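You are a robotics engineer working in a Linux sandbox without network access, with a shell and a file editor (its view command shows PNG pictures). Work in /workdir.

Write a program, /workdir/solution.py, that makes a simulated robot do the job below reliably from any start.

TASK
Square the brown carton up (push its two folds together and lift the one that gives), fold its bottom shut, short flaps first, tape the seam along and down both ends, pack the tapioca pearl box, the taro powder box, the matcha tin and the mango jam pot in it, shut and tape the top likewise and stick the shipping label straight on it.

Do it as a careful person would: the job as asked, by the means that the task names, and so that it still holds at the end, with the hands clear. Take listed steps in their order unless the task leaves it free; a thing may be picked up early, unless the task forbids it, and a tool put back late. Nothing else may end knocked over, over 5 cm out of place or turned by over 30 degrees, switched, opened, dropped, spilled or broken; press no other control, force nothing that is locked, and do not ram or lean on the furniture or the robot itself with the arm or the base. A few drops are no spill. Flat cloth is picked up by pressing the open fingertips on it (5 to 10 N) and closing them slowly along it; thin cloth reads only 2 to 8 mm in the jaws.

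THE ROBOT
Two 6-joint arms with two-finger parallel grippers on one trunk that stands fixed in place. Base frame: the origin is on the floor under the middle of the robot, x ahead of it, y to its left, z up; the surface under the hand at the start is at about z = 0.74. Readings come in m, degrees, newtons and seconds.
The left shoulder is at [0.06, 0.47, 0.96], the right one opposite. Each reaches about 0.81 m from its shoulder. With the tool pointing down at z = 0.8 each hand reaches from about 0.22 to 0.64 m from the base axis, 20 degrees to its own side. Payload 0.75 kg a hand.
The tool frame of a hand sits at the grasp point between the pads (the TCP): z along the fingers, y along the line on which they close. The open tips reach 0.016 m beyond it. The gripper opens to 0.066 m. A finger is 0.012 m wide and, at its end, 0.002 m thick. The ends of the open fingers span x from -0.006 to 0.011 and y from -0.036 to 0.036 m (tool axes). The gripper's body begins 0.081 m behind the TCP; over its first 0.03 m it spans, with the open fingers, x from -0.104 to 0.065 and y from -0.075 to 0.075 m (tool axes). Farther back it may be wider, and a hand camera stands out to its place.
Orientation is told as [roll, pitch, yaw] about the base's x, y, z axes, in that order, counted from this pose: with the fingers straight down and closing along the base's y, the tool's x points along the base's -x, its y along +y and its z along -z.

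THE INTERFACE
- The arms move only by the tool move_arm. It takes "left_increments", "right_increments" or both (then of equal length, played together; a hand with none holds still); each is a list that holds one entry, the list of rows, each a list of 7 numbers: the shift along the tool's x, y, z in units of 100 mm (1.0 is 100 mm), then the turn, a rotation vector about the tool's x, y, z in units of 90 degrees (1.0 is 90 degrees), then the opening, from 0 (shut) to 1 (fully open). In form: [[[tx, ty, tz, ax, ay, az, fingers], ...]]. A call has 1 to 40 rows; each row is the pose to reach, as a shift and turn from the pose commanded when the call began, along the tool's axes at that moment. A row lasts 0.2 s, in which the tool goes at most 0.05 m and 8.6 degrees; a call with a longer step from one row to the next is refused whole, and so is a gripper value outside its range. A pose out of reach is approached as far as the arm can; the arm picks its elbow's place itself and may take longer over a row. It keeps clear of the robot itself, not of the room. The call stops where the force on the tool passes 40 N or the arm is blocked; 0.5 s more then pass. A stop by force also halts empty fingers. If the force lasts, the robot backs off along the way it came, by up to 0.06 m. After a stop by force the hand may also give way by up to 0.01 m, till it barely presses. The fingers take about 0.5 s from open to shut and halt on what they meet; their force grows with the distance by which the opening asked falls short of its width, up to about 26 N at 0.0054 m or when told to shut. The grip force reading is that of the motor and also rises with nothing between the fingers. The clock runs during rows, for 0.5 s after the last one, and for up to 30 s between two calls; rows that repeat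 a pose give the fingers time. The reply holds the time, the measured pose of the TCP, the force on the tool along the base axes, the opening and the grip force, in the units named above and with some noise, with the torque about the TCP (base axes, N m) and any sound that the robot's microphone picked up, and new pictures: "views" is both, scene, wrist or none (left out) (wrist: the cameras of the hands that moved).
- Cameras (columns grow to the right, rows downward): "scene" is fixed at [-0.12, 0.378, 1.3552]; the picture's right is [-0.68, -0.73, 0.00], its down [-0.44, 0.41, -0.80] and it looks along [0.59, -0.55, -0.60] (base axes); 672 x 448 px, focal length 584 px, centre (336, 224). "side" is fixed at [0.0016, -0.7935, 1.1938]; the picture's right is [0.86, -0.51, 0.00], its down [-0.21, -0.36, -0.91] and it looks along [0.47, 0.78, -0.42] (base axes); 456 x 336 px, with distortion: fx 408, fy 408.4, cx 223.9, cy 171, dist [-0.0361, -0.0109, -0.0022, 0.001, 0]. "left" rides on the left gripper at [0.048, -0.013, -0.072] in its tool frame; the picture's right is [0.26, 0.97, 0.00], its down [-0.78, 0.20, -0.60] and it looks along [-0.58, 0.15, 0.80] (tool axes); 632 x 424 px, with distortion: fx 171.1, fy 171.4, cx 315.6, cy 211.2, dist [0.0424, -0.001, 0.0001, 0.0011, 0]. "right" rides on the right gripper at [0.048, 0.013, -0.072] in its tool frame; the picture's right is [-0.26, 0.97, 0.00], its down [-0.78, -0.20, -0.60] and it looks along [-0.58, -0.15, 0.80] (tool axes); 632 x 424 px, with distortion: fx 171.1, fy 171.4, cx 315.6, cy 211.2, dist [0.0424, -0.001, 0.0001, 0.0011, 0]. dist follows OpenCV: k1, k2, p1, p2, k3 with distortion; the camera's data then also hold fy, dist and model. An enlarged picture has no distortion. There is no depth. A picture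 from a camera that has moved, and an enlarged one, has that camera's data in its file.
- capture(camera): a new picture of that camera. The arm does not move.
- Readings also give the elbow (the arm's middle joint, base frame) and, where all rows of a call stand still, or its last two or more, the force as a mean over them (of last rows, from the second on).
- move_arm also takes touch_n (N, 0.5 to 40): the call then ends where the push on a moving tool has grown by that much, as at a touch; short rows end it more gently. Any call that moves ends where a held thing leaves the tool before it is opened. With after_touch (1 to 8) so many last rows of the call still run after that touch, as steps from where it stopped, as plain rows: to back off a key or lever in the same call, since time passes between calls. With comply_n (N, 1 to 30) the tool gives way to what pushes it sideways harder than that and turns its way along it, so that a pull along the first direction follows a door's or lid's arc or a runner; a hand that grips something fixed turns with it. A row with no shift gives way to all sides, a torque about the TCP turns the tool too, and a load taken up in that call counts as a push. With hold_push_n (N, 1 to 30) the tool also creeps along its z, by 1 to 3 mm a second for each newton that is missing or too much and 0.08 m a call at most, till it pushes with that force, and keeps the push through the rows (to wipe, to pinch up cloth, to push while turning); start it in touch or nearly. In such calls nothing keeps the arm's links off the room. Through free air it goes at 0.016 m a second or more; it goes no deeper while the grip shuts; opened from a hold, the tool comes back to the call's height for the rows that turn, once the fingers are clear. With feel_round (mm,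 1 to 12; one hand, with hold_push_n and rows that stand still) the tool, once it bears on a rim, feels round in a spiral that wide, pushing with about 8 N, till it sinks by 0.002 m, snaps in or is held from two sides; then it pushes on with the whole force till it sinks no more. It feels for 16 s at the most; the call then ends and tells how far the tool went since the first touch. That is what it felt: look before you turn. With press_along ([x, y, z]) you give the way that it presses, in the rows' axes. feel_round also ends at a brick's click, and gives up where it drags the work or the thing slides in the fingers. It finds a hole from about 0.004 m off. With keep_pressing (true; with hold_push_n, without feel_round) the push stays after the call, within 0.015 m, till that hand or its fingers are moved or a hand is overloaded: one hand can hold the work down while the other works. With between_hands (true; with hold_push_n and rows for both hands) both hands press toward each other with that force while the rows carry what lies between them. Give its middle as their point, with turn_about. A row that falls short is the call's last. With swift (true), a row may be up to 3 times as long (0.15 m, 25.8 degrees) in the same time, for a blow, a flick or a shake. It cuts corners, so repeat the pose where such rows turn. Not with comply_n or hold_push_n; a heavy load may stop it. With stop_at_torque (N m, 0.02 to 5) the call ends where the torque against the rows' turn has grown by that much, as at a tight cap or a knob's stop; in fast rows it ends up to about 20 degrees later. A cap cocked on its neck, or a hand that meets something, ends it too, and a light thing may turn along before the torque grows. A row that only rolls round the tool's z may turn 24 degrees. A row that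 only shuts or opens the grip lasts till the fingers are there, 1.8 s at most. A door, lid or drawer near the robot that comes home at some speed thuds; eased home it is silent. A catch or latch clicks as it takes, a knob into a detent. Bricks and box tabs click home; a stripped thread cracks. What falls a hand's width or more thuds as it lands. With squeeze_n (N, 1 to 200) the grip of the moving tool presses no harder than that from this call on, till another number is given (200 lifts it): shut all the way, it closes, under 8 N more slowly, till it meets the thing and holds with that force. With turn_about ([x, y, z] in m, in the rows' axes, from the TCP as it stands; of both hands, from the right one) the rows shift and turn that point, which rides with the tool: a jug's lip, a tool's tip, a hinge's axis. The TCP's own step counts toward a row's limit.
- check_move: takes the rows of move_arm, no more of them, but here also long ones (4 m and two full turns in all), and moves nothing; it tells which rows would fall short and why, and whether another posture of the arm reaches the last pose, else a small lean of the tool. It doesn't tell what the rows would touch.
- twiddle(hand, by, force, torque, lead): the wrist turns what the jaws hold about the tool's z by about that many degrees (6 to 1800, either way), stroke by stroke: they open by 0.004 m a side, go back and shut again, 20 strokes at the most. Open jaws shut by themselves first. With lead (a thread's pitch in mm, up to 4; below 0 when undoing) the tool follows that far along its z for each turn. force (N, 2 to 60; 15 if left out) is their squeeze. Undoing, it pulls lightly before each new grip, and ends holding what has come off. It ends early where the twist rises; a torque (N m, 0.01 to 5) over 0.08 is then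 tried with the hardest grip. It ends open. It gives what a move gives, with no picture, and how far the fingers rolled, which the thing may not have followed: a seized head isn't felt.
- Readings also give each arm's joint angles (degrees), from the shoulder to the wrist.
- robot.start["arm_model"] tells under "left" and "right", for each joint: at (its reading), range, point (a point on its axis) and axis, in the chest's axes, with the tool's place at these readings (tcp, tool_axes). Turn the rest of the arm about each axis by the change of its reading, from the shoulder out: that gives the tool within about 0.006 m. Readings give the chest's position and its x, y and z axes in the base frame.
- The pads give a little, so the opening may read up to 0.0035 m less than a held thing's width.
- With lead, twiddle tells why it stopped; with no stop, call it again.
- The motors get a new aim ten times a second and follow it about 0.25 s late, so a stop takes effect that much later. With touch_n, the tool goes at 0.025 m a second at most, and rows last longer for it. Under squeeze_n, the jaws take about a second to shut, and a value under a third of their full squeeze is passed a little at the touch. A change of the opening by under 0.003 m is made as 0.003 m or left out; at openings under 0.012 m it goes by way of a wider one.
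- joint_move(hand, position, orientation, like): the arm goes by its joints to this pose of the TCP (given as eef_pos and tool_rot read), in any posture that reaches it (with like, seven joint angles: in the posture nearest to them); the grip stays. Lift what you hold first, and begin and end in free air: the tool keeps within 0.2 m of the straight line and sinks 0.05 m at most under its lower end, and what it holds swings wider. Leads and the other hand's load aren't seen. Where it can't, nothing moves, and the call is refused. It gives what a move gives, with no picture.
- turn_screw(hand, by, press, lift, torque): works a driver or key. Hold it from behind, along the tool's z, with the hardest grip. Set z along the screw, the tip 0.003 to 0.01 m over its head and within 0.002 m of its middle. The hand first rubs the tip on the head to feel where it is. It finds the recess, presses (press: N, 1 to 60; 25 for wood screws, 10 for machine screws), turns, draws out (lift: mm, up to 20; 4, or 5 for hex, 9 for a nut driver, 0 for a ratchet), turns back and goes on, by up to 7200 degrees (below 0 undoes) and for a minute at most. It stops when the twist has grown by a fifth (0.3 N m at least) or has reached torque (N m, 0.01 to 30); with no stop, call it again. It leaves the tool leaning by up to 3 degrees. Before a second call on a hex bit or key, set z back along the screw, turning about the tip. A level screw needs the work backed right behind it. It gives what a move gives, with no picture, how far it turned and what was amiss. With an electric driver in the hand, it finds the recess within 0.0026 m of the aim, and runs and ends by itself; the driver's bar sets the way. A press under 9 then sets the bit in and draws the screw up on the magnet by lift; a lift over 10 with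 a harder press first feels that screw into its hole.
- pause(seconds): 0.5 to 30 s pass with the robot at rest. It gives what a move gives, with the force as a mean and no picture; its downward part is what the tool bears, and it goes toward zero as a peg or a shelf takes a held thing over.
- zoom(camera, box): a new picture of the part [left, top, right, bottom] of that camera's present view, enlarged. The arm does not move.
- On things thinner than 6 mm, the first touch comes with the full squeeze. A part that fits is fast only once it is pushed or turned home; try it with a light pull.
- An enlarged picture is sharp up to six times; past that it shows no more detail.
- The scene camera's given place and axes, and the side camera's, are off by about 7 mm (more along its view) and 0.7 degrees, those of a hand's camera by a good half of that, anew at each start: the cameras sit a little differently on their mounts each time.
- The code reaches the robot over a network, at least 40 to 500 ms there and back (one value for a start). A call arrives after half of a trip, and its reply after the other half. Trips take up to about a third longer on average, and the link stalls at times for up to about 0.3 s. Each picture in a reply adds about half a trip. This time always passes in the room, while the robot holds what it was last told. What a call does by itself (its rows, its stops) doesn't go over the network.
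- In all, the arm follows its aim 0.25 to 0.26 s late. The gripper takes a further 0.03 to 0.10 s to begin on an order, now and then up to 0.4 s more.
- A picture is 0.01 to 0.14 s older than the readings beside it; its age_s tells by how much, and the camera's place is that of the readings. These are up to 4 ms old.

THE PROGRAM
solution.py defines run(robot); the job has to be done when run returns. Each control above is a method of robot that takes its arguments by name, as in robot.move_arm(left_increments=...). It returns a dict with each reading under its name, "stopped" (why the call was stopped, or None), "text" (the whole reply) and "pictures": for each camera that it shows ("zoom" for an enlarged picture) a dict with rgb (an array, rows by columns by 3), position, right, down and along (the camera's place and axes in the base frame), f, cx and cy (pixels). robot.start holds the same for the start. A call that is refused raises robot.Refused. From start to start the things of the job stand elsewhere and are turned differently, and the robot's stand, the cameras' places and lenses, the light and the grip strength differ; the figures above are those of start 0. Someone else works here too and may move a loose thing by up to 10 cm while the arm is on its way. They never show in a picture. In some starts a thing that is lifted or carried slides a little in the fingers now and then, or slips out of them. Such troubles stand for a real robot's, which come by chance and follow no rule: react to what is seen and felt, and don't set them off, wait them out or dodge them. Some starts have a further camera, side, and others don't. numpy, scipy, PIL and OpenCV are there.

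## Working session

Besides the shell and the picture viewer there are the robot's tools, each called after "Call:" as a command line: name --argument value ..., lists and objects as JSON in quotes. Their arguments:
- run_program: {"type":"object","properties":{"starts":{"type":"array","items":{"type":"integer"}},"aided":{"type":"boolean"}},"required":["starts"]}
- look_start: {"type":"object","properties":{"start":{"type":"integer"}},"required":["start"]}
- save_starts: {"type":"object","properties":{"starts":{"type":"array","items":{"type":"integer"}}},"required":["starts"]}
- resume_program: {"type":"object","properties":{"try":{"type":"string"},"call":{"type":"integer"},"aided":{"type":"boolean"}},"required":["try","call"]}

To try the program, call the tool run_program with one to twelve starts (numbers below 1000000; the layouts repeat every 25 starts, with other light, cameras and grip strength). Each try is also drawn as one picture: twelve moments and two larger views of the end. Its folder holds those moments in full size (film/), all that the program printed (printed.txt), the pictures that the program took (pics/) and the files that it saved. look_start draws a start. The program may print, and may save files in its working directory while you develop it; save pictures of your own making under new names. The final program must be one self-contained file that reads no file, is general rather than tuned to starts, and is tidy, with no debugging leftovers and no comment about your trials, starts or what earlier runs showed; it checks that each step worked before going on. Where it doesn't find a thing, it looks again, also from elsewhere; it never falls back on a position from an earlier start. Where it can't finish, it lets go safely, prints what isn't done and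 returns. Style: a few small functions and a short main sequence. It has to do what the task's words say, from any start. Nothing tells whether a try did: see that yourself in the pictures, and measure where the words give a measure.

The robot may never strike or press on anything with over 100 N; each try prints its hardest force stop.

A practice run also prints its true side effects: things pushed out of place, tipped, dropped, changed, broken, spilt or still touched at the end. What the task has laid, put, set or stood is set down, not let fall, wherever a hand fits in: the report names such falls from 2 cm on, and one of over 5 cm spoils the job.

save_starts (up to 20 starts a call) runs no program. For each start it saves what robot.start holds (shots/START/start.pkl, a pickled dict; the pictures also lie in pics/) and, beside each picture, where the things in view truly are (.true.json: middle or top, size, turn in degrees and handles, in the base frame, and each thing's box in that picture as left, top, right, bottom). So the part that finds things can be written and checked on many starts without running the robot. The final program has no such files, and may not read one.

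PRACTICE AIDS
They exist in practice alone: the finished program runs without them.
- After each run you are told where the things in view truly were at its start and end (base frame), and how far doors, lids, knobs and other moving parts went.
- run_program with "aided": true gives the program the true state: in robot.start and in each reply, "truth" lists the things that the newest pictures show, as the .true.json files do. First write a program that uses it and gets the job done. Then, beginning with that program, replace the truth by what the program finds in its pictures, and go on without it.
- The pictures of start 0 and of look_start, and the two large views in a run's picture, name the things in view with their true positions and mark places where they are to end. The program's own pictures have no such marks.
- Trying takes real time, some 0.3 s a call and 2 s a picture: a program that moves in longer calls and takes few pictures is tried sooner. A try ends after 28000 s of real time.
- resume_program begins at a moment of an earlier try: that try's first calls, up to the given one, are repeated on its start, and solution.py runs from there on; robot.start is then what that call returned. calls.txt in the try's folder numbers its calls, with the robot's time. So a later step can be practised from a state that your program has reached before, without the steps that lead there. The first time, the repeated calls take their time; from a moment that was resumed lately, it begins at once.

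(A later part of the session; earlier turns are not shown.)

```bash
cd /workdir; wc -l src/*.py
```

```text
  354 src/a_motion.py
  206 src/b_camera.py
  124 src/c_model.py
  127 src/c_search.py
  223 src/d_square.py
  103 src/e_flaps.py
  131 src/f_goods.py
  138 src/g_tape.py
   47 src/h_label.py
   99 src/i_main.py
   80 src/z_dev.py
 1632 total
```

```bash
cd /workdir; cat src/a_motion.py
```

```text
import re
from itertools import product

import cv2
import numpy as np
from scipy.ndimage import (binary_closing, binary_opening, distance_transform_edt, gaussian_filter1d,
                           map_coordinates, uniform_filter1d)
from scipy.spatial.transform import Rotation

X, Y, Z = np.eye(3)
TABLE = 0.74
DOWN = np.diag([-1.0, 1.0, -1.0])       # fingers straight down, closing along y
TIP = 0.016                             # from the grasp point to the fingertips
OPEN = 0.066


class Failed(Exception):
    """A step did not work."""


# ---------------------------------------------------------------- geometry

def vec(*v):
    return np.array(v, float)


def unit(v):
    return np.asarray(v, float) / np.linalg.norm(v)


def wrap(degrees, period=360):
    return (degrees + period / 2) % period - period / 2


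def turn(axis, degrees):
    a = np.radians(degrees)
    k = np.array([[0, -axis[2], axis[1]], [axis[2], 0, -axis[0]], [-axis[1], axis[0], 0]])
    return np.eye(3) + np.sin(a) * k + (1 - np.cos(a)) * k @ k


def rotvec(rot):
    return Rotation.from_matrix(rot).as_rotvec()


def rotmat(v):
    return Rotation.from_rotvec(v).as_matrix()


def heading(v):
    return np.degrees(np.arctan2(v[1], v[0]))


def level(azimuth):
    return turn(Z, azimuth)[:, 0]


def tool(azimuth, lean=0.0, roll=0.0):
    """Fingers leaning from straight down toward an azimuth; at roll 0 the camera is underneath."""
    return turn(Z, azimuth) @ turn(Y, -lean) @ DOWN @ turn(Z, roll)


def between(starts, ends, step):
    """Even steps from each start pose to its end pose; a radian of turn counts as 0.25 m."""
    legs = [(p0, r0, p1 - p0, rotvec(r1 @ r0.T)) for (p0, r0), (p1, r1) in zip(starts, ends)]
    length = max(max(np.linalg.norm(shift), 0.25 * np.linalg.norm(spin)) for *_, shift, spin in legs)
    count = max(1, int(np.ceil(length / step)))
    return [[(pos + t * shift, rotmat(t * spin) @ rot) for pos, rot, shift, spin in legs]
            for t in np.arange(1, count + 1) / count]


# ---------------------------------------------------------------- arms

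SHOULDER = {'left': vec(0.06, 0.47, 0.96), 'right': vec(0.06, -0.47, 0.96)}
UPPER, KINK, FORE, HAND = 0.3059, 11.31, 0.3, 0.1997
LIMITS = np.array([[-175, 175], [-104, 70], [20, 178], [-175, 175], [5, 126], [-175, 175]])
FLANGE = np.array([[0, 0, 1], [0, 1, 0], [-1, 0, 0.0]])
DROOP = vec(0, 0.15, 0.09, 0.2, 0.2, 0)             # degrees per N m of the arm's weight
STIFFNESS = vec(1.2, 5.5, 5.5, 1.2, 1.2, 0.15)       # N m per degree
FRICTION = vec(0.14, 0.8, 0.5, 0.3, 0.3, 0.2)       # degrees by which a joint stops short
LEVERS = np.radians([0.3, 0.3, 0.25, 0.15, 0.15, 0.15])     # metres of travel per degree, roughly
GRIPPER = [(0, -0.055, -0.085, 0.026), (0, 0, -0.09, 0.034), (0, 0.055, -0.085, 0.026), (0.05, 0, -0.075, 0.022),
           (-0.085, 0, -0.105, 0.032), (-0.045, 0, -0.125, 0.025), (0, 0, -0.14, 0.036)]
FINGER = [(0.002, 0.009, 0.007), (0.007, -0.012, 0.012), (0.015, -0.042, 0.02)]


def chain(side, q):
    """Forward kinematics: points and axes of the joints, and the tool's position and axes."""
    s = -1 if side == 'left' else 1
    waist = turn(Z, s * q[0])
    elbow = SHOULDER[side] + UPPER * (waist @ turn(Y, q[1] + KINK))[:, 2]
    fore = waist @ turn(Y, q[1] + q[2] - 90) @ turn(X, s * q[3])
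    wrist = elbow + FORE * fore[:, 0]
    hand = fore @ turn(Y, q[4]) @ turn(X, s * q[5])
    points = np.array([SHOULDER[side], SHOULDER[side], elbow, wrist, wrist, wrist])
    axes = np.array([s * Z, waist[:, 1], waist[:, 1], s * fore[:, 0], fore[:, 1], s * hand[:, 0]])
    return points, axes, wrist + HAND * hand[:, 0], hand @ FLANGE


def posture(side, pos, rot):
    """Inverse kinematics, with the arm stretched if the pose is too far."""
    s = -1 if side == 'left' else 1
    w = pos - HAND * rot[:, 2] - SHOULDER[side]
    d = np.clip(np.linalg.norm(w), 0.02, UPPER + FORE)
    lift = np.arccos(min(1, (UPPER ** 2 + d * d - FORE ** 2) / (2 * UPPER * d)))
    q1 = np.degrees(np.arctan2(np.hypot(w[0], w[1]), w[2]) - lift) - KINK
    q2 = np.degrees(np.arccos(min(1, (d * d - UPPER ** 2 - FORE ** 2) / (2 * UPPER * FORE)))) + KINK
    m = (turn(Z, heading(w)) @ turn(Y, q1 + q2 - 90)).T @ rot @ FLANGE.T
    q3, q4, q5 = np.degrees([np.arctan2(m[1, 0], -m[2, 0]), np.arccos(np.clip(m[0, 0], -1, 1)),
                             np.arctan2(m[0, 1], m[0, 2])])
    return vec(s * heading(w), q1, q2, s * q3, q4, s * q5)


def margin(q):
    """Degrees left to the nearest end of a joint's range."""
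    return min((q - LIMITS[:, 0]).min(), (LIMITS[:, 1] - q).min())


def weight_torques(side, q):
    points, axes, _, rot = chain(side, q)
    shoulder, elbow, wrist = points[1:4]
    masses = [(0.8, 0.3 * shoulder + 0.7 * elbow, 1), (0.73, 0.38 * elbow + 0.62 * wrist, 2),
              (0.87, wrist + 0.1 * rot[:, 2] - 0.017 * rot[:, 0], 5)]
    return sum((np.cross(c - points, -9.8 * m * Z) * axes).sum(1) * (np.arange(6) <= last)
               for m, c, last in masses)


def balls(side, q, width, load=()):
    """The forearm, the hand and its load as balls: rows of x, y, z, radius."""
    points, _, pos, rot = chain(side, q)
    fingers = [(0, s * (width / 2 + out), z, r) for s in (-1, 1) for out, z, r in FINGER]
    hand = np.array(GRIPPER + fingers + list(load))
    hand[:, :3] = pos + hand[:, :3] @ rot.T
    return np.vstack([hand, np.column_stack([np.linspace(points[2], points[3], 7), np.full(7, 0.04)])])


def box(centre, axes, size):
    return np.asarray(centre, float), axes, np.asarray(size) / 2


FIXTURES = [box((0.5, 0, TABLE - 0.1), np.eye(3), (2, 3, 0.2)),         # the table
            box((0, 0, 0.66), np.eye(3), (0.34, 1.24, 0.38)),           # the robot's stand
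            box((0.9, -0.2, 0.88), np.eye(3), (0.4, 0.7, 0.28))]        # the back of the table, with the leaflet
NOTHING = np.array([[9.0, 9, 9, 0]])


class Room:
    """Boxes and balls to keep clear of."""

    def __init__(self, boxes, others=NOTHING):
        self.centres, self.axes, self.halves = map(np.array, zip(*boxes))
        self.others = others

    def clearance(self, own):
        over = np.abs(np.einsum('bkj,kji->bki', own[:, None, :3] - self.centres, self.axes)) - self.halves
        to_boxes = np.linalg.norm(np.maximum(over, 0), axis=2) + np.minimum(over.max(2), 0)
        to_others = np.linalg.norm(own[:, None, :3] - self.others[:, :3], axis=2) - self.others[:, 3]
        return (np.minimum(to_boxes.min(1), to_others.min(1)) - own[:, 3]).min()


def route(clearance, start, goal):
    """Joint angles along a short way that keeps clear, by way of up to two random postures."""
    def steps(corners):
        return np.vstack([np.linspace(a, b, 2 + int(np.abs(b - a) @ LEVERS / 0.035))[1:]
                          for a, b in zip(corners, corners[1:])])

    def free(way):
        ends = [(start, clearance(start)), (goal, clearance(goal))]
        return all(clearance(q) > min(0.03, *(c - 0.003 + 0.15 * np.abs(q - end) @ LEVERS for end, c in ends))
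                   for q in way[random.permutation(len(way))])

    if margin(goal) < 0:
        raise Failed('a pose is out of reach')
    random = np.random.default_rng(0)
    if free(steps([start, goal])):
        return steps([start, goal])
    for spread in (8, 14, 20, 30, 45):
        ways = []
        for count in (1, 2) * 120:
            vias = [start + (goal - start) * t + spread * (random.normal(size=6) - vec(0, 0.7, 0.3, 0, 0, 0))
                    for t in np.sort(random.random(count))]
            if min(map(margin, vias)) > 8:
                ways.append(steps([start, *vias, goal]))
        for way in sorted(ways, key=len):
            if free(way):
                return way
    raise Failed('there is no free way for an arm')


class Arm:
    """One arm. Its poses are true poses: the joints' offsets, droop and friction are allowed for."""

    def __init__(self, side, reading):
        self.side = side
        self.base = np.zeros(3)             # true minus given place of its shoulder, in mm
        self.offset = np.zeros(6)           # true minus read joint angles
        self.mount = np.zeros(6)            # true minus given camera pose: mm and degrees in the tool's axes
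        self.table = None                   # the table's colour in its camera
        self.slack = np.zeros(6)            # the way in which each joint moved last
        self.load = []                      # balls round the thing in the hand
        self.weight = 0.0, np.zeros(3)      # its weight and its middle, in the tool's axes
        self.point = TIP * Z                # where the tool pushes, in its own axes
        self.read(reading)
        self.grip = 1.0
        self.lost = False                   # whether the pose last commanded is uncertain
        self.restart()

    def read(self, reading):
        self.q = np.delete(reading[self.side + '_joint angles'], 2)
        self.width = reading[self.side + '_width']
        self.force = np.array(reading[self.side + '_wrist_force'])

    def tool_at(self, q):
        pos, rot = chain(self.side, q)[2:]
        return pos + self.base / 1000, rot

    def joints_for(self, pos, rot):
        return posture(self.side, pos - self.base / 1000, rot)

    def pose(self):
        return self.tool_at(self.q + self.offset)

    def tips(self):
        pos, rot = self.pose()
        return pos + TIP * rot[:, 2]

    def trail(self):
        """How far the tool is from its aim."""
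        return np.linalg.norm(self.pose()[0] - self.aim[0])

    def balls(self, q=None, grip=None):
        own = balls(self.side, self.aim_q if q is None else q, max(self.width, OPEN * (grip or 0)), self.load)
        return own + np.r_[self.base / 1000, 0]

    def restart(self):
        """Go on from where the arm is."""
        self.push = np.zeros(3)             # the force that the tool is to exert
        self.aim = self.pose()
        self.aim_q = self.q + self.offset
        self.sent = self.command(self.aim_q)

    def command(self, q):
        points, axes, pos, rot = chain(self.side, q)
        weight, middle = self.weight
        torques = sum((np.cross(pos + rot @ at - points, force) * axes).sum(1)
                      for at, force in ((self.point, self.push), (middle, weight * Z)))
        motor = (q - self.offset - DROOP * weight_torques(self.side, q) + FRICTION * self.slack
                 + torques / STIFFNESS)
        return chain(self.side, motor)[2:]

    def advance(self, pos, rot):
        """Make a pose the aim and give the command that leads there."""
        q = self.joints_for(pos, rot)
        self.slack = np.clip(self.slack + wrap(q - self.aim_q) / 0.4, -1, 1)
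        self.aim, self.aim_q = (pos, rot), q
        return self.command(q)


class Rig:
    """The robot: moves its arms and takes pictures."""

    def __init__(self, robot):
        self.robot = robot
        self.left, self.right = Arm('left', robot.start), Arm('right', robot.start)
        self.arms = self.left, self.right
        self.places = {}                    # name: where it was seen last
        self.things = {}                    # name: boxes that the arms keep clear of
        self.spare = None                   # a map of the room that there is on the table

    def call(self, name, **arguments):
        reply = getattr(self.robot, name)(**arguments)
        if 'left_width' in reply:
            self.left.read(reply)
            self.right.read(reply)
        return reply

    @staticmethod
    def heard(reply, sound):
        return sum(line.count(sound) for line in reply['text'].splitlines() if line.startswith('heard'))

    def other(self, arm):
        return self.left if arm is self.right else self.right

    def boxes(self, *without):
        return [b for name, boxes in self.things.items() if name not in without for b in boxes]

    def ease(self, arm, poses, *without):
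        """From 0 to 1, how well the arm can take these poses; below 0 it can't."""
        postures = [arm.joints_for(*pose[:2]) for pose in poses]
        joints = (min(map(margin, postures)) - 8) / 20
        if joints < 0:
            return joints
        room = Room(FIXTURES[1:2] + self.boxes(*without))
        return min(1, joints, room.clearance(arm.balls(postures[0], 1)) / 0.015)

    def anchor(self, arm):
        """Moves are told relative to the last command; one absolute move makes that command known again."""
        pos, rot = arm.sent
        try:
            self.call('joint_move', hand=arm.side, position=pos.tolist(), like=np.insert(arm.q, 2, 0).tolist(),
                      orientation=Rotation.from_matrix(rot @ DOWN.T).as_euler('xyz', degrees=True).tolist())
            arm.lost = False
        except self.robot.Refused:
            pass

    def travel(self, arm, pos, rot, grip=None, **options):
        """Go through free air, round the things that are known."""
        if arm.lost:
            self.anchor(arm)
        room = Room(FIXTURES + self.boxes(), self.other(arm).balls())
        way = route(lambda q: room.clearance(arm.balls(q, grip)), arm.aim_q, arm.joints_for(pos, rot))
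        return self.move({arm: [(*arm.tool_at(q), grip) for q in way]}, step=0.035, **options)

    def move(self, paths, step=0.025, **options):
        """Follow {arm: [(position, axes, opening), ...]}; None keeps a value. Gives the last reply."""
        arms = list(paths)
        rows = [[arm.sent + (arm.grip,) for arm in arms]]
        for goals in zip(*paths.values()):
            ends = []
            for arm, (pos, rot, grip) in zip(arms, goals):
                ends.append((arm.aim[0] if pos is None else pos, arm.aim[1] if rot is None else rot))
                arm.grip = arm.grip if grip is None else grip
            for poses in between([arm.aim for arm in arms], ends, step):
                commands = [arm.advance(*pose) for arm, pose in zip(arms, poses)]
                rows += [[pose + (arm.grip,) for arm, pose in zip(arms, part)]
                         for part in between([row[:2] for row in rows[-1]], commands, 0.035)]
        for first in range(1, len(rows), 40):
            increments = {}
            for arm, part in zip(arms, zip(*rows[first:first + 40])):
                pos, rot = arm.sent
                increments[arm.side + '_increments'] = [[
                    [*(rot.T @ (p - pos) * 10).tolist(), *(rotvec(rot.T @ r) * 2 / np.pi).tolist(), float(g)]
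                    for p, r, g in part]]
                arm.sent = part[-1][:2]
            reply = self.call('move_arm', **increments, **options)
            self.judge(reply, arms)
        return reply

    @staticmethod
    def judge(reply, arms):
        short = [(float(m), float(d)) for m, d in re.findall(r'short by ([\d.]+) m and ([\d.]+) deg', reply['text'])]
        for arm in arms:
            arm.lost |= bool(reply['stopped'] or short)
            if reply['stopped']:
                arm.restart()
                arm.sent = chain(arm.side, arm.q)[2:]
        if reply['stopped'] or any(m > 0.012 or d > 8 for m, d in short):
            raise Failed('an arm was stopped' if reply['stopped'] else 'a pose is out of reach')

    def go(self, arm, pos=None, rot=None, grip=None, **options):
        return self.move({arm: [(pos, rot, grip)]}, **options)

    def release(self, arms, opening, lift):
        self.move({arm: [(None, None, opening)] for arm in arms})
        self.move({arm: [(arm.aim[0] + lift * Z, None, None)] for arm in arms})
```

```bash
cd /workdir; cat src/d_square.py; cat src/i_main.py; cat src/z_dev.py
```

```text
# ---------------------------------------------------------------- squaring the carton

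WORK = Place((0.345, -0.16, TABLE), -35)        # where both hands reach all of the carton
PACK = Place((0.35, -0.2, TABLE), -25)          # where the right hand reaches all of its inside
ROOMY = 0.04 * X                                # a skewed carton stands further out, clear of the robot
PINCH = tool(22, 90, -90)                       # takes the upper flap of a lying carton


def rim_of(place, stance):
    """The frame of a standing carton at the height of its upper folds."""
    return place.shifted(0, 0, STANCES[stance][1] + HEIGHT / 2)


def slant(angle):
    """From the middle of a standing carton to the middle of its left wall, if its corners have this angle."""
    return level(angle) * (WIDTH + CARD) / 2


def pin_pose(flat, inward=0.0, height=0.007):
    """The left fingertips on the narrow ledge that the lowest flap shows. A lying carton's x points away."""
    return flat.pose(vec(inward - HEIGHT / 2 - FLAP + 0.002, 0.045, height), tool(-25, 43, 90), 0)


def fold_pose(flat, angle, depth, height=0.0):
    """The lower right finger is so deep under the right fold, which has risen by this angle."""
    rot = tool(90, 45, 90)
    fold = -LENGTH / 2 * Y + CARD * Z + turn(X, -angle) @ vec(-0.015, -WIDTH - 0.001, -CARD)
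    return flat.pose(fold + turn(X, -max(angle, 45)) @ Y * depth + height * Z + OPEN / 2 * rot[:, 1], rot, 1)


def upper_edge(angle):
    """The point at which the upper flap of a carton that lies on its side is taken."""
    return vec(-HEIGHT / 2 - FLAP, 0.06 - WIDTH * np.cos(np.radians(angle)), WIDTH * np.sin(np.radians(angle)) + 0.005)


def opening_place(rig):
    """Where both hands can work on the flat carton and it has room to rise."""
    far_side = [vec(0.137, y, 0) for y in np.linspace(-0.29, 0.14, 12)] + [vec(x, 0.15, 0) for x in (0, 0.05, 0.1)]
    pin, pinch = Room(FIXTURES[1:2]), upper_edge(62) - 0.02 * X

    def merit(flat):
        postures = [(rig.left, rig.left.joints_for(*pin_pose(flat)[:2])),
                    (rig.right, rig.right.joints_for(*flat.pose(pinch, PINCH)[:2]))]
        return min(1, spare(rig, [flat.at(*point) for point in far_side]) / 0.02,
                   *((margin(q) - 6) / 9 for _, q in postures),
                   *((pin.clearance(arm.balls(q)) + 0.02) / 0.024 for arm, q in postures)) - flat.at(-0.1, 0, 0)[1]

    return max((spot(n) for n in product(range(420, 491, 10), range(-220, -129, 10), range(-15, 7, 3))), key=merit)


def drag_flat(rig, goal):
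    """Slide the flat carton under the right fingertips till it lies at the goal. Gives its place."""
    arm = rig.right

    def press(place, height):
        """Over the lower layer's hinge the carton turns most easily."""
        return place.pose(vec(0, -LENGTH / 2, height), tool(0), 1)

    for tries in range(5):
        flat = find_carton(rig, flat_model(rig.places['carton']), rig.arms)
        if flat.near(goal, 0.008, 3) or tries and flat.near(goal, 0.012, 5):
            return flat
        rig.travel(arm, *press(flat, 0.06))
        rig.move({arm: [press(flat, 0.012)]}, step=0.012)
        arm.push = -14 * Z
        rig.go(arm)
        way = press(goal, 0)[0] - press(flat, 0)[0]
        arm.push = 6 * way / max(0.02, np.linalg.norm(way)) - 14 * Z        # against the friction
        pos, rot, _ = press(goal, 0.012)
        rig.move({arm: [press(flat, 0.012), (pos, turn(Z, np.clip(goal.yaw - flat.yaw, -3, 3)) @ rot, None)]}, step=0.01)
        arm.push = 0 * Z
        rig.move({arm: [(pos + up * Z, None, None) for up in (0.003, 0.05)]})
        rig.places['carton'] = goal
    raise Failed('the flat carton does not slide')


def bear_down(rig, arm, force):
    """Press on what is just below. Gives the height at which the fingertips come to rest."""
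    arm.push = -force * Z
    rig.move({arm: [(None, None, None)] * 2})
    return arm.tips()[2] - TABLE


def pin_flat(rig, flat):
    """Feel the table's height, then glide on to the ledge and under the flap above it."""
    left = rig.left
    rig.travel(left, *pin_pose(flat, -0.012, 0.07))
    rig.move({left: [pin_pose(flat, -0.012, 0.002)]}, step=0.01)
    table = bear_down(rig, left, 18)
    left.push = 0 * Z
    rig.move({left: [pin_pose(flat, -0.012, table + 0.012), pin_pose(flat, -0.004, table + 0.008)]}, step=0.004)
    sag = left.aim[0][2] - left.pose()[0][2]
    rig.move({left: [pin_pose(flat, 0, table + sag + 0.007), pin_pose(flat, 0.012, table + sag + 0.003)]}, step=0.002)
    rig.note('NOTE table, sag, ledge', (vec(table, sag, left.tips()[2] - TABLE - table, bear_down(rig, left, 18) - table) * 1e3).round(1))


def push_folds(rig, flat):
    """The left hand keeps the left fold in place; the right one pushes the other toward it and lifts it."""
    left, right = rig.arms
    rig.travel(right, *fold_pose(flat, 0, -0.018, 0.08))
    pin_flat(rig, flat)
    rig.move({right: [fold_pose(flat, 0, -0.018, -0.012)]}, step=0.012)
    right.push = flat.axes @ vec(0, 3, -2)
    rig.move({right: [fold_pose(flat, 2, 0.012, 0.003)]}, step=0.004)
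    for angle in (10, 20, 30, 45, 60, 75, 90, 100, 110):
        right.push = flat.axes @ turn(X, -max(angle, 45)) @ Z * 3
        rig.move({right: [fold_pose(flat, angle, 0.018)]}, step=0.008)
    rig.call('pause', seconds=15)
    right.push = 0 * Z
    rig.move({right: [fold_pose(flat, angle, 0.018) for angle in range(100, 39, -10)]
              + [fold_pose(flat, 35, -0.03), fold_pose(flat, 35, -0.05, 0.05)]}, step=0.012)
    left.push = 0 * Z
    rig.move({left: [pin_pose(flat, 0.005, 0.018), pin_pose(flat, -0.01, 0.12)]})


def pinch_flaps(rig, *arms):
    rig.move({arm: [(None, None, 0)] for arm in arms})
    if not all(0.0012 < arm.width < 0.008 for arm in arms):
        raise Failed('a flap is not in the fingers')


def stand_up(rig, lying, edge, depth, goal):
    """Pinch the upper flap of a lying carton and stand the carton up with that flap on top.

    edge: where to take the flap; depth: from there to the carton's far end; goal: that point's place at the
    end, with x pointing out of the carton.
    """
    arm, bite = rig.right, 0.04
    rig.travel(arm, *lying.pose(edge - 0.02 * PINCH[:, 2], PINCH, 1))
    rig.move({arm: [lying.pose(edge + bite * X, PINCH)]}, step=0.012)
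    pinch_flaps(rig, arm)
    depth -= bite
    path = []
    for angle in range(0, 91, 10):
        s, c = np.sin(np.radians(angle)), np.cos(np.radians(angle))
        tips = lying.at(*(edge + bite * X))
        tips += (vec(0.25 + edge[2], goal.centre[1], 0) - tips) * (1 - c)
        tips[2] = TABLE + depth * s + edge[2] * c + 0.02 + 0.05 * s
        path.append(Place(tips, lying.yaw).pose(0 * Z, turn(Y, angle) @ PINCH))
    above = goal.shifted(0, 0, depth + 0.07)
    path += [Place(tips, lying.yaw).toward(above, t).pose(0 * Z, turn(Y, 90) @ PINCH) for t in np.arange(1, 7) / 6]
    rig.move({arm: path}, step=0.015)
    rig.go(arm, arm.aim[0] - 0.07 * Z, step=0.01)
    rig.release([arm], 0.6, 0.07)


def flap_poses(rim, angle, height=FLAP - 0.035):
    """The left and the right hand's pose on the long flaps."""
    return [rim.pose(side * (slant(angle) - 0.05 * X) + height * Z, tool(0, lean)) for side, lean in ((1, 35), (-1, 22))]


def take_flaps(rig, rim, angle):
    for arm, (pos, rot, _) in zip(rig.arms, flap_poses(rim, angle, FLAP + 0.02)):
        rig.travel(arm, pos, rot, 1)
    carry(rig, rim, angle)
    pinch_flaps(rig, *rig.arms)


def carry(rig, rim, angle, torque=0):
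    """Move the hands that are on the long flaps; the torque bends the walls."""
    apart = 2 * slant(angle) - 0.1 * X
    for arm, side in zip(rig.arms, (1, -1)):
        arm.push = side * rim.axes @ apart * torque / (0.2 * slant(angle)[1])
    rig.move({arm: [pose] for arm, pose in zip(rig.arms, flap_poses(rim, angle))}, step=0.012)


def overbend(rig, rim, angle):
    """The walls spring back, so bend them well past square, in the air; then set the carton down at its place."""
    goal = Place(WORK.at(0, 0, rim.centre[2] - TABLE), WORK.yaw)
    lifted = Place(goal.centre + ROOMY + 0.06 * Z, goal.yaw)
    take_flaps(rig, rim, angle)
    carry(rig, rim.shifted(0, 0, 0.06), angle)
    carry(rig, lifted, angle)
    for to in np.linspace(angle, 137, 7)[1:]:
        carry(rig, lifted, to, 0.27 * min(1, (to - angle) / 50))
    rig.call('pause', seconds=15)
    for to in np.linspace(137, 89, 5)[1:]:
        carry(rig, lifted, to, 0.27 * (to - 89) / 48)
    for height in (0.03, 0.002):
        carry(rig, goal.shifted(0, 0, height), 89)
    rig.release(rig.arms, 0.5, 0.07)


def slide(rig, rim, goal):
    """Draw the open carton to the goal by its long flaps."""
    take_flaps(rig, rim, 90)
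    for t in np.linspace(0, 1, 5):
        carry(rig, rim.toward(goal, t).shifted(0, 0, 0.002), 90)
    rig.release(rig.arms, 0.5, 0.07)


def clamp_poses(middle, tilt, gap=0.0, roll=0):
    """Both hands on the long walls. Tilted fingertips reach further, but slide on the card."""
    out = WIDTH / 2 + CARD + gap + 0.005 * np.sin(np.radians(tilt))
    return [middle.pose(side * out * Y, turn(Y, roll - 22 * side) @ tool(-90 * side, 90 - tilt), 1) for side in (1, -1)]


def clamp(rig, middle, tilt, force=0, **options):
    for arm, side in zip(rig.arms, (1, -1)):
        arm.push = middle.axes @ Y * -side * force
    rig.move({arm: [pose] for arm, pose in zip(rig.arms, clamp_poses(middle, tilt, **options))}, step=0.012)


def tip_over(rig, rim):
    """Lay the carton, which stands bottom up, on its far end. Gives its place."""
    start = rim.shifted(-0.01, 0, -0.05)
    middle = Place((0.37, -0.17, start.centre[2]), -10)
    for arm, pose in zip(rig.arms, clamp_poses(start, 42, gap=0.025)):
        rig.travel(arm, *pose)
    clamp(rig, start, 42)
    for t in np.linspace(0, 1, 6):
        clamp(rig, start.toward(middle, t), 42 - 38 * t * t, force=8)
    for roll in range(0, 91, 15):
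        a = np.radians(roll)
        place = middle.shifted(0.03 * roll / 90, 0, 0.14 * np.cos(a) + 0.1335 * np.sin(a) - 0.12)
        clamp(rig, place, 4, force=10, roll=roll)
    place = place.shifted(0, 0, -0.021)
    for force, gap in ((10, 0), (0, 0), (0, 0.03)):
        clamp(rig, place, 4, force, gap=gap, roll=90)
    rig.move({arm: [(arm.aim[0] + vec(0, 0.03 * side, 0.1), None, None)] for arm, side in zip(rig.arms, (1, -1))})
    return spot(place.numbers())


# ---------------------------------------------------------------- the job

def make_room(rig):
    """Move the tape gun and the goods out of the way, and choose where to open the carton."""
    rig.places['home of the gun'] = slide_gun(rig, GUN_REST)
    flat, goal = rig.places['carton'], opening_place(rig)
    swept = [box(place.at(0, -0.085, 0), place.axes, (0.285, 0.42, 0.2))
             for place in (flat.toward(goal, t) for t in (0.4, 0.7, 1))]
    clear_way(rig, swept + [box(goal.at(0, 0.1, 0), goal.axes, (0.285, 0.09, 0.2)),
                            box((0.35, -0.25, TABLE), np.eye(3), (0.4, 0.51, 0.2))])
    rig.places['opening'] = goal
    rig.note('goal', goal.numbers())


def open_carton(rig):
    flat = drag_flat(rig, rig.places['opening'])
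    push_folds(rig, flat)


def stand_sleeve(rig):
    model = carton_model('lying', rig.places['carton'], 55)
    lying = find_carton(rig, model, rig.arms)
    angle = model.numbers[3] + 10
    corner = WORK.at(*(0.06 * X - slant(angle))) + ROOMY
    stand_up(rig, lying, upper_edge(angle), HEIGHT + 2 * FLAP, Place(corner, WORK.yaw - 90))
    rig.places['carton'] = Place(WORK.centre + ROOMY, WORK.yaw)


def square_up(rig):
    angle = 62
    for _ in range(3):
        model = carton_model('on its flaps', rig.places['carton'], angle)
        place = find_carton(rig, model, rig.arms)
        if abs(model.numbers[3] - 90) < 5:
            return
        overbend(rig, rim_of(place, 'on its flaps'), model.numbers[3])
        rig.places['carton'], angle = WORK, 90
    raise Failed('the carton does not stay square')


def centre(rig, stance, top, goal=WORK):
    """Bring the open carton to its place. Gives its rim."""
    for _ in range(3):
        place = find_carton(rig, carton_model(stance, rig.places['carton'], top=top), rig.arms)
        if place.near(goal, 0.012, 3):
            break
        slide(rig, rim_of(place, stance), rim_of(goal, stance))
        rig.places['carton'] = goal
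    return rim_of(place, stance)


def fold_short(rig, stance):
    fold_short_flaps(rig, centre(rig, stance, STRAIGHT), 128 if stance == 'upright' else 138)


def fold_long(rig, stance):
    fold_long_flaps(rig, centre(rig, stance, SHORT_FOLDED))


def tape(rig, stance, rest):
    place = find_carton(rig, carton_model(stance, rig.places['carton'], top=SHUT), [rig.right])
    counts = tape_seam(rig, rim_of(place, stance).shifted(0, 0, CARD), take_gun(rig))
    rig.note('rips', counts)
    rig.left.push = 0 * Z
    rig.go(rig.left, rig.left.aim[0] + 0.06 * Z)
    put_gun_down(rig, rig.places[rest] if rest else GUN_REST)


def lay_on_end(rig):
    place = find_carton(rig, carton_model('on its flaps', rig.places['carton'], top=SHUT), rig.arms)
    rig.places['carton'] = tip_over(rig, rim_of(place, 'on its flaps').shifted(0, 0, CARD))


def stand_carton(rig):
    lying = find_carton(rig, carton_model('on its end', rig.places['carton']), rig.arms)
    stand_up(rig, lying, vec(-0.129, 0, 0.2452), 0.1825, PACK.shifted(0.1217, 0, 0))
    rig.places['carton'] = PACK


def pack_goods(rig):
    centre(rig, 'upright', STRAIGHT, PACK)
    for name, slot in zip(sorted(GOODS, key=lambda name: rig.places[name].centre[1]), SLOTS):
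        pack(rig, name, slot)


def stick_label(rig):
    place = find_carton(rig, carton_model('upright', rig.places['carton'], top=SHUT), rig.arms)
    label = locate(rig, 'label', [look(rig, rig.left)])
    take_label(rig, label.shifted(0, 0, LABEL_HEIGHT))
    lay_label(rig, rim_of(place, 'upright').shifted(0, 0, CARD))
    park(rig, *rig.arms)


STEPS = [(survey,), (make_room,), (open_carton,), (stand_sleeve,), (square_up,),
         (fold_short, 'on its flaps'), (fold_long, 'on its flaps'), (tape, 'on its flaps', None),
         (lay_on_end,), (stand_carton,), (pack_goods,),
         (fold_short, 'upright'), (fold_long, 'upright'), (tape, 'upright', 'home of the gun'), (stick_label,)]


# ---- DEV
import pickle, traceback, os, time, copy
np.set_printoptions(precision=3, suppress=True, linewidth=200)
LOG=[]; _out=[]; TRUTH={}; MARKS=[]; FINDS=[]
def log(*a): _out.append(' '.join(str(v) for v in a))
_call=Rig.call
def _note(r):
    for t in r.get('truth') or []: TRUTH[t['name'].replace('brown carton ','')]=t
def _devcall(self,name,**k):
    self.n+=1
    try: r=_call(self,name,**k)
    except self.robot.Refused as e: log(f'[{self.n}] REFUSED',name,str(e)[:150]); raise
    _note(r)
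    LOG.append(dict(n=self.n,name=name,args=k,reply={a:b for a,b in r.items() if a!='pictures'},arms={a.side:dict(a.__dict__) for a in self.arms}))
    if r.get('stopped'): log(f'[{self.n}] STOP',r['stopped'][:150])
    for l in r['text'].split('\n'):
        if ':' not in l or any(w in l for w in('sound','heard','short','held','left the')):
            if name not in('zoom','capture') and l!=r.get('stopped') and set(l[7:].split(', '))!={'rip'}: log(f'[{self.n}] TEXT',l[:160])
    return r
Rig.call=_devcall
Rig.note=lambda s,*a:log(f'[{s.n}]',*(f'{v.numbers.round(1)} share {v.share:.2f}' if isinstance(v,Model) else v for v in a))
def show(rig,tag,*arms):
    for a in arms:
        p,R=a.pose()
        log(f'[{rig.n}] {tag} {a.side[0]}',np.round(p,3),'err',np.round((p-a.aim[0])*1e3).astype(int),np.round(np.degrees(rotvec(R@a.aim[1].T)),1),'F',a.force,'w',a.width,'q',np.round(a.q).astype(int))
def flaps():
    return ' '.join(''.join(w[0] for w in k.split())+f"={t['now']:.0f}" for k,t in sorted(TRUTH.items()) if 'now' in t and min(abs(t['now']),abs(t['now']-90))>2.5 and k not in('left wall','back wall'))
def angles(tag=""): log('   ',tag,flaps(),'| C',TRUTH['brown carton']['centre'],TRUTH['brown carton']['yaw'],TRUTH['brown carton']['tilt'])
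def snap(rig,cam='scene'): return rig.call('capture',camera=cam)
def truth_of(name):
    T=TRUTH
    if name=='carton':
        f=vec(*T['brown carton']['centre'])
        if f[2]<.75: return vec(*f[:2]*1e3,T['brown carton']['yaw']+90)
        c=(f+vec(*T['back wall']['centre']))/2; return vec(*c[:2]*1e3,T['brown carton']['yaw'])
    if name=='tape gun': t=T['red tape gun']; return vec(*(vec(*t['handles'][0])+.0054*level(t['yaw']))[:2]*1e3,t['yaw'])
    if name=='label': t=T['shipping label']; return vec(*vec(*t['centre'][:2])*1e3,t['yaw']+90)
    t=T[name]; return vec(*vec(*t['centre'][:2])*1e3,t['yaw'] if 'box' in name else 0)
_find=find
def find(rig,name,model,yaws,views,arms):
    n0=model.numbers.copy(); t0=time.process_time(); k0=rig.n
    try: return _find(rig,name,model,yaws,views,arms)
    finally:
        try: e=model.numbers[:3]-truth_of(name); e[2]=wrap(e[2],180); e=e.round(1)
        except Exception: e=''
        log(f'[{rig.n}] {name[:6]}',*model.numbers[:4].round().astype(int),'sh %.2f'%model.share,'e',*(np.round(e).astype(int) if len(e) else ''),flaps() if name=='carton' else '','TOUR' if rig.n>k0 else '')
def mark(rig,k):
    MARKS.append((k,rig.n,copy.deepcopy(({a.side:a.__dict__ for a in rig.arms},{key:v for key,v in rig.__dict__.items() if key not in('robot','left','right','arms','move')},TRUTH))))
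def resume(rig,run,k):
    marks=pickle.load(open(f'/workdir/runs/{run}/marks.pkl','rb')); MARKS.extend(m for m in marks if m[0]<k)
    _,n,(arms,rest,truth)=[m for m in marks if m[0]==k][0]
    for a in rig.arms: a.__dict__.update(arms[a.side])
    rig.__dict__.update(rest); TRUTH.update(truth)
def steps(rig,first=0,last=99):
    for k,(step,*args) in enumerate(STEPS):
        if first<=k<=last:
            mark(rig,k); log(f'== {k} {step.__name__} at call {rig.n}'); step(rig,*args)
    mark(rig,last+1); log(f'== end at call {rig.n}')
def run(robot):
    import sys,types
    m=sys.modules['devplace']=types.ModuleType('devplace'); m.Place=Place; Place.__module__='devplace'
    rig=Rig(robot); rig.n=0; _note(robot.start)
    try: main(rig)
    except Exception as e: log('FAIL',repr(e),' > '.join(f'{f.name}:{f.lineno}' for f in traceback.extract_tb(e.__traceback__)[3:]))
    finally:
        open('out.txt','w').write('\n'.join(_out)+'\n'); pickle.dump(LOG,open('log.pkl','wb')); pickle.dump(MARKS,open('marks.pkl','wb'))
def zoomat(rig,cam,P,half,pic=None):
    pic=pic or snap(rig,cam)['pictures'][cam]
    H,W=pic['rgb'].shape[:2]; u,v=project(pic,P); hv=half*H/W
    l=np.clip(u-half,0,W-2*half); t=np.clip(v-hv,0,H-2*hv)
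    rig.call('zoom',camera=cam,box=[int(x) for x in(l,t,l+2*half,t+2*hv)]); return pic
def watch(rig,cam='scene'):
    move=rig.move
    def m(paths,**k):
        r=move(paths,**k); snap(rig,cam)
        log(f'[{rig.n}]',sys._getframe(1).f_code.co_name[:12],truth_of('carton').round(),flaps(),'|',*(f"{a.side[0]}{np.round((a.pose()[0]-a.aim[0])*1e3).astype(int)}" for a in paths)); return r
    rig.move=m
import sys
```

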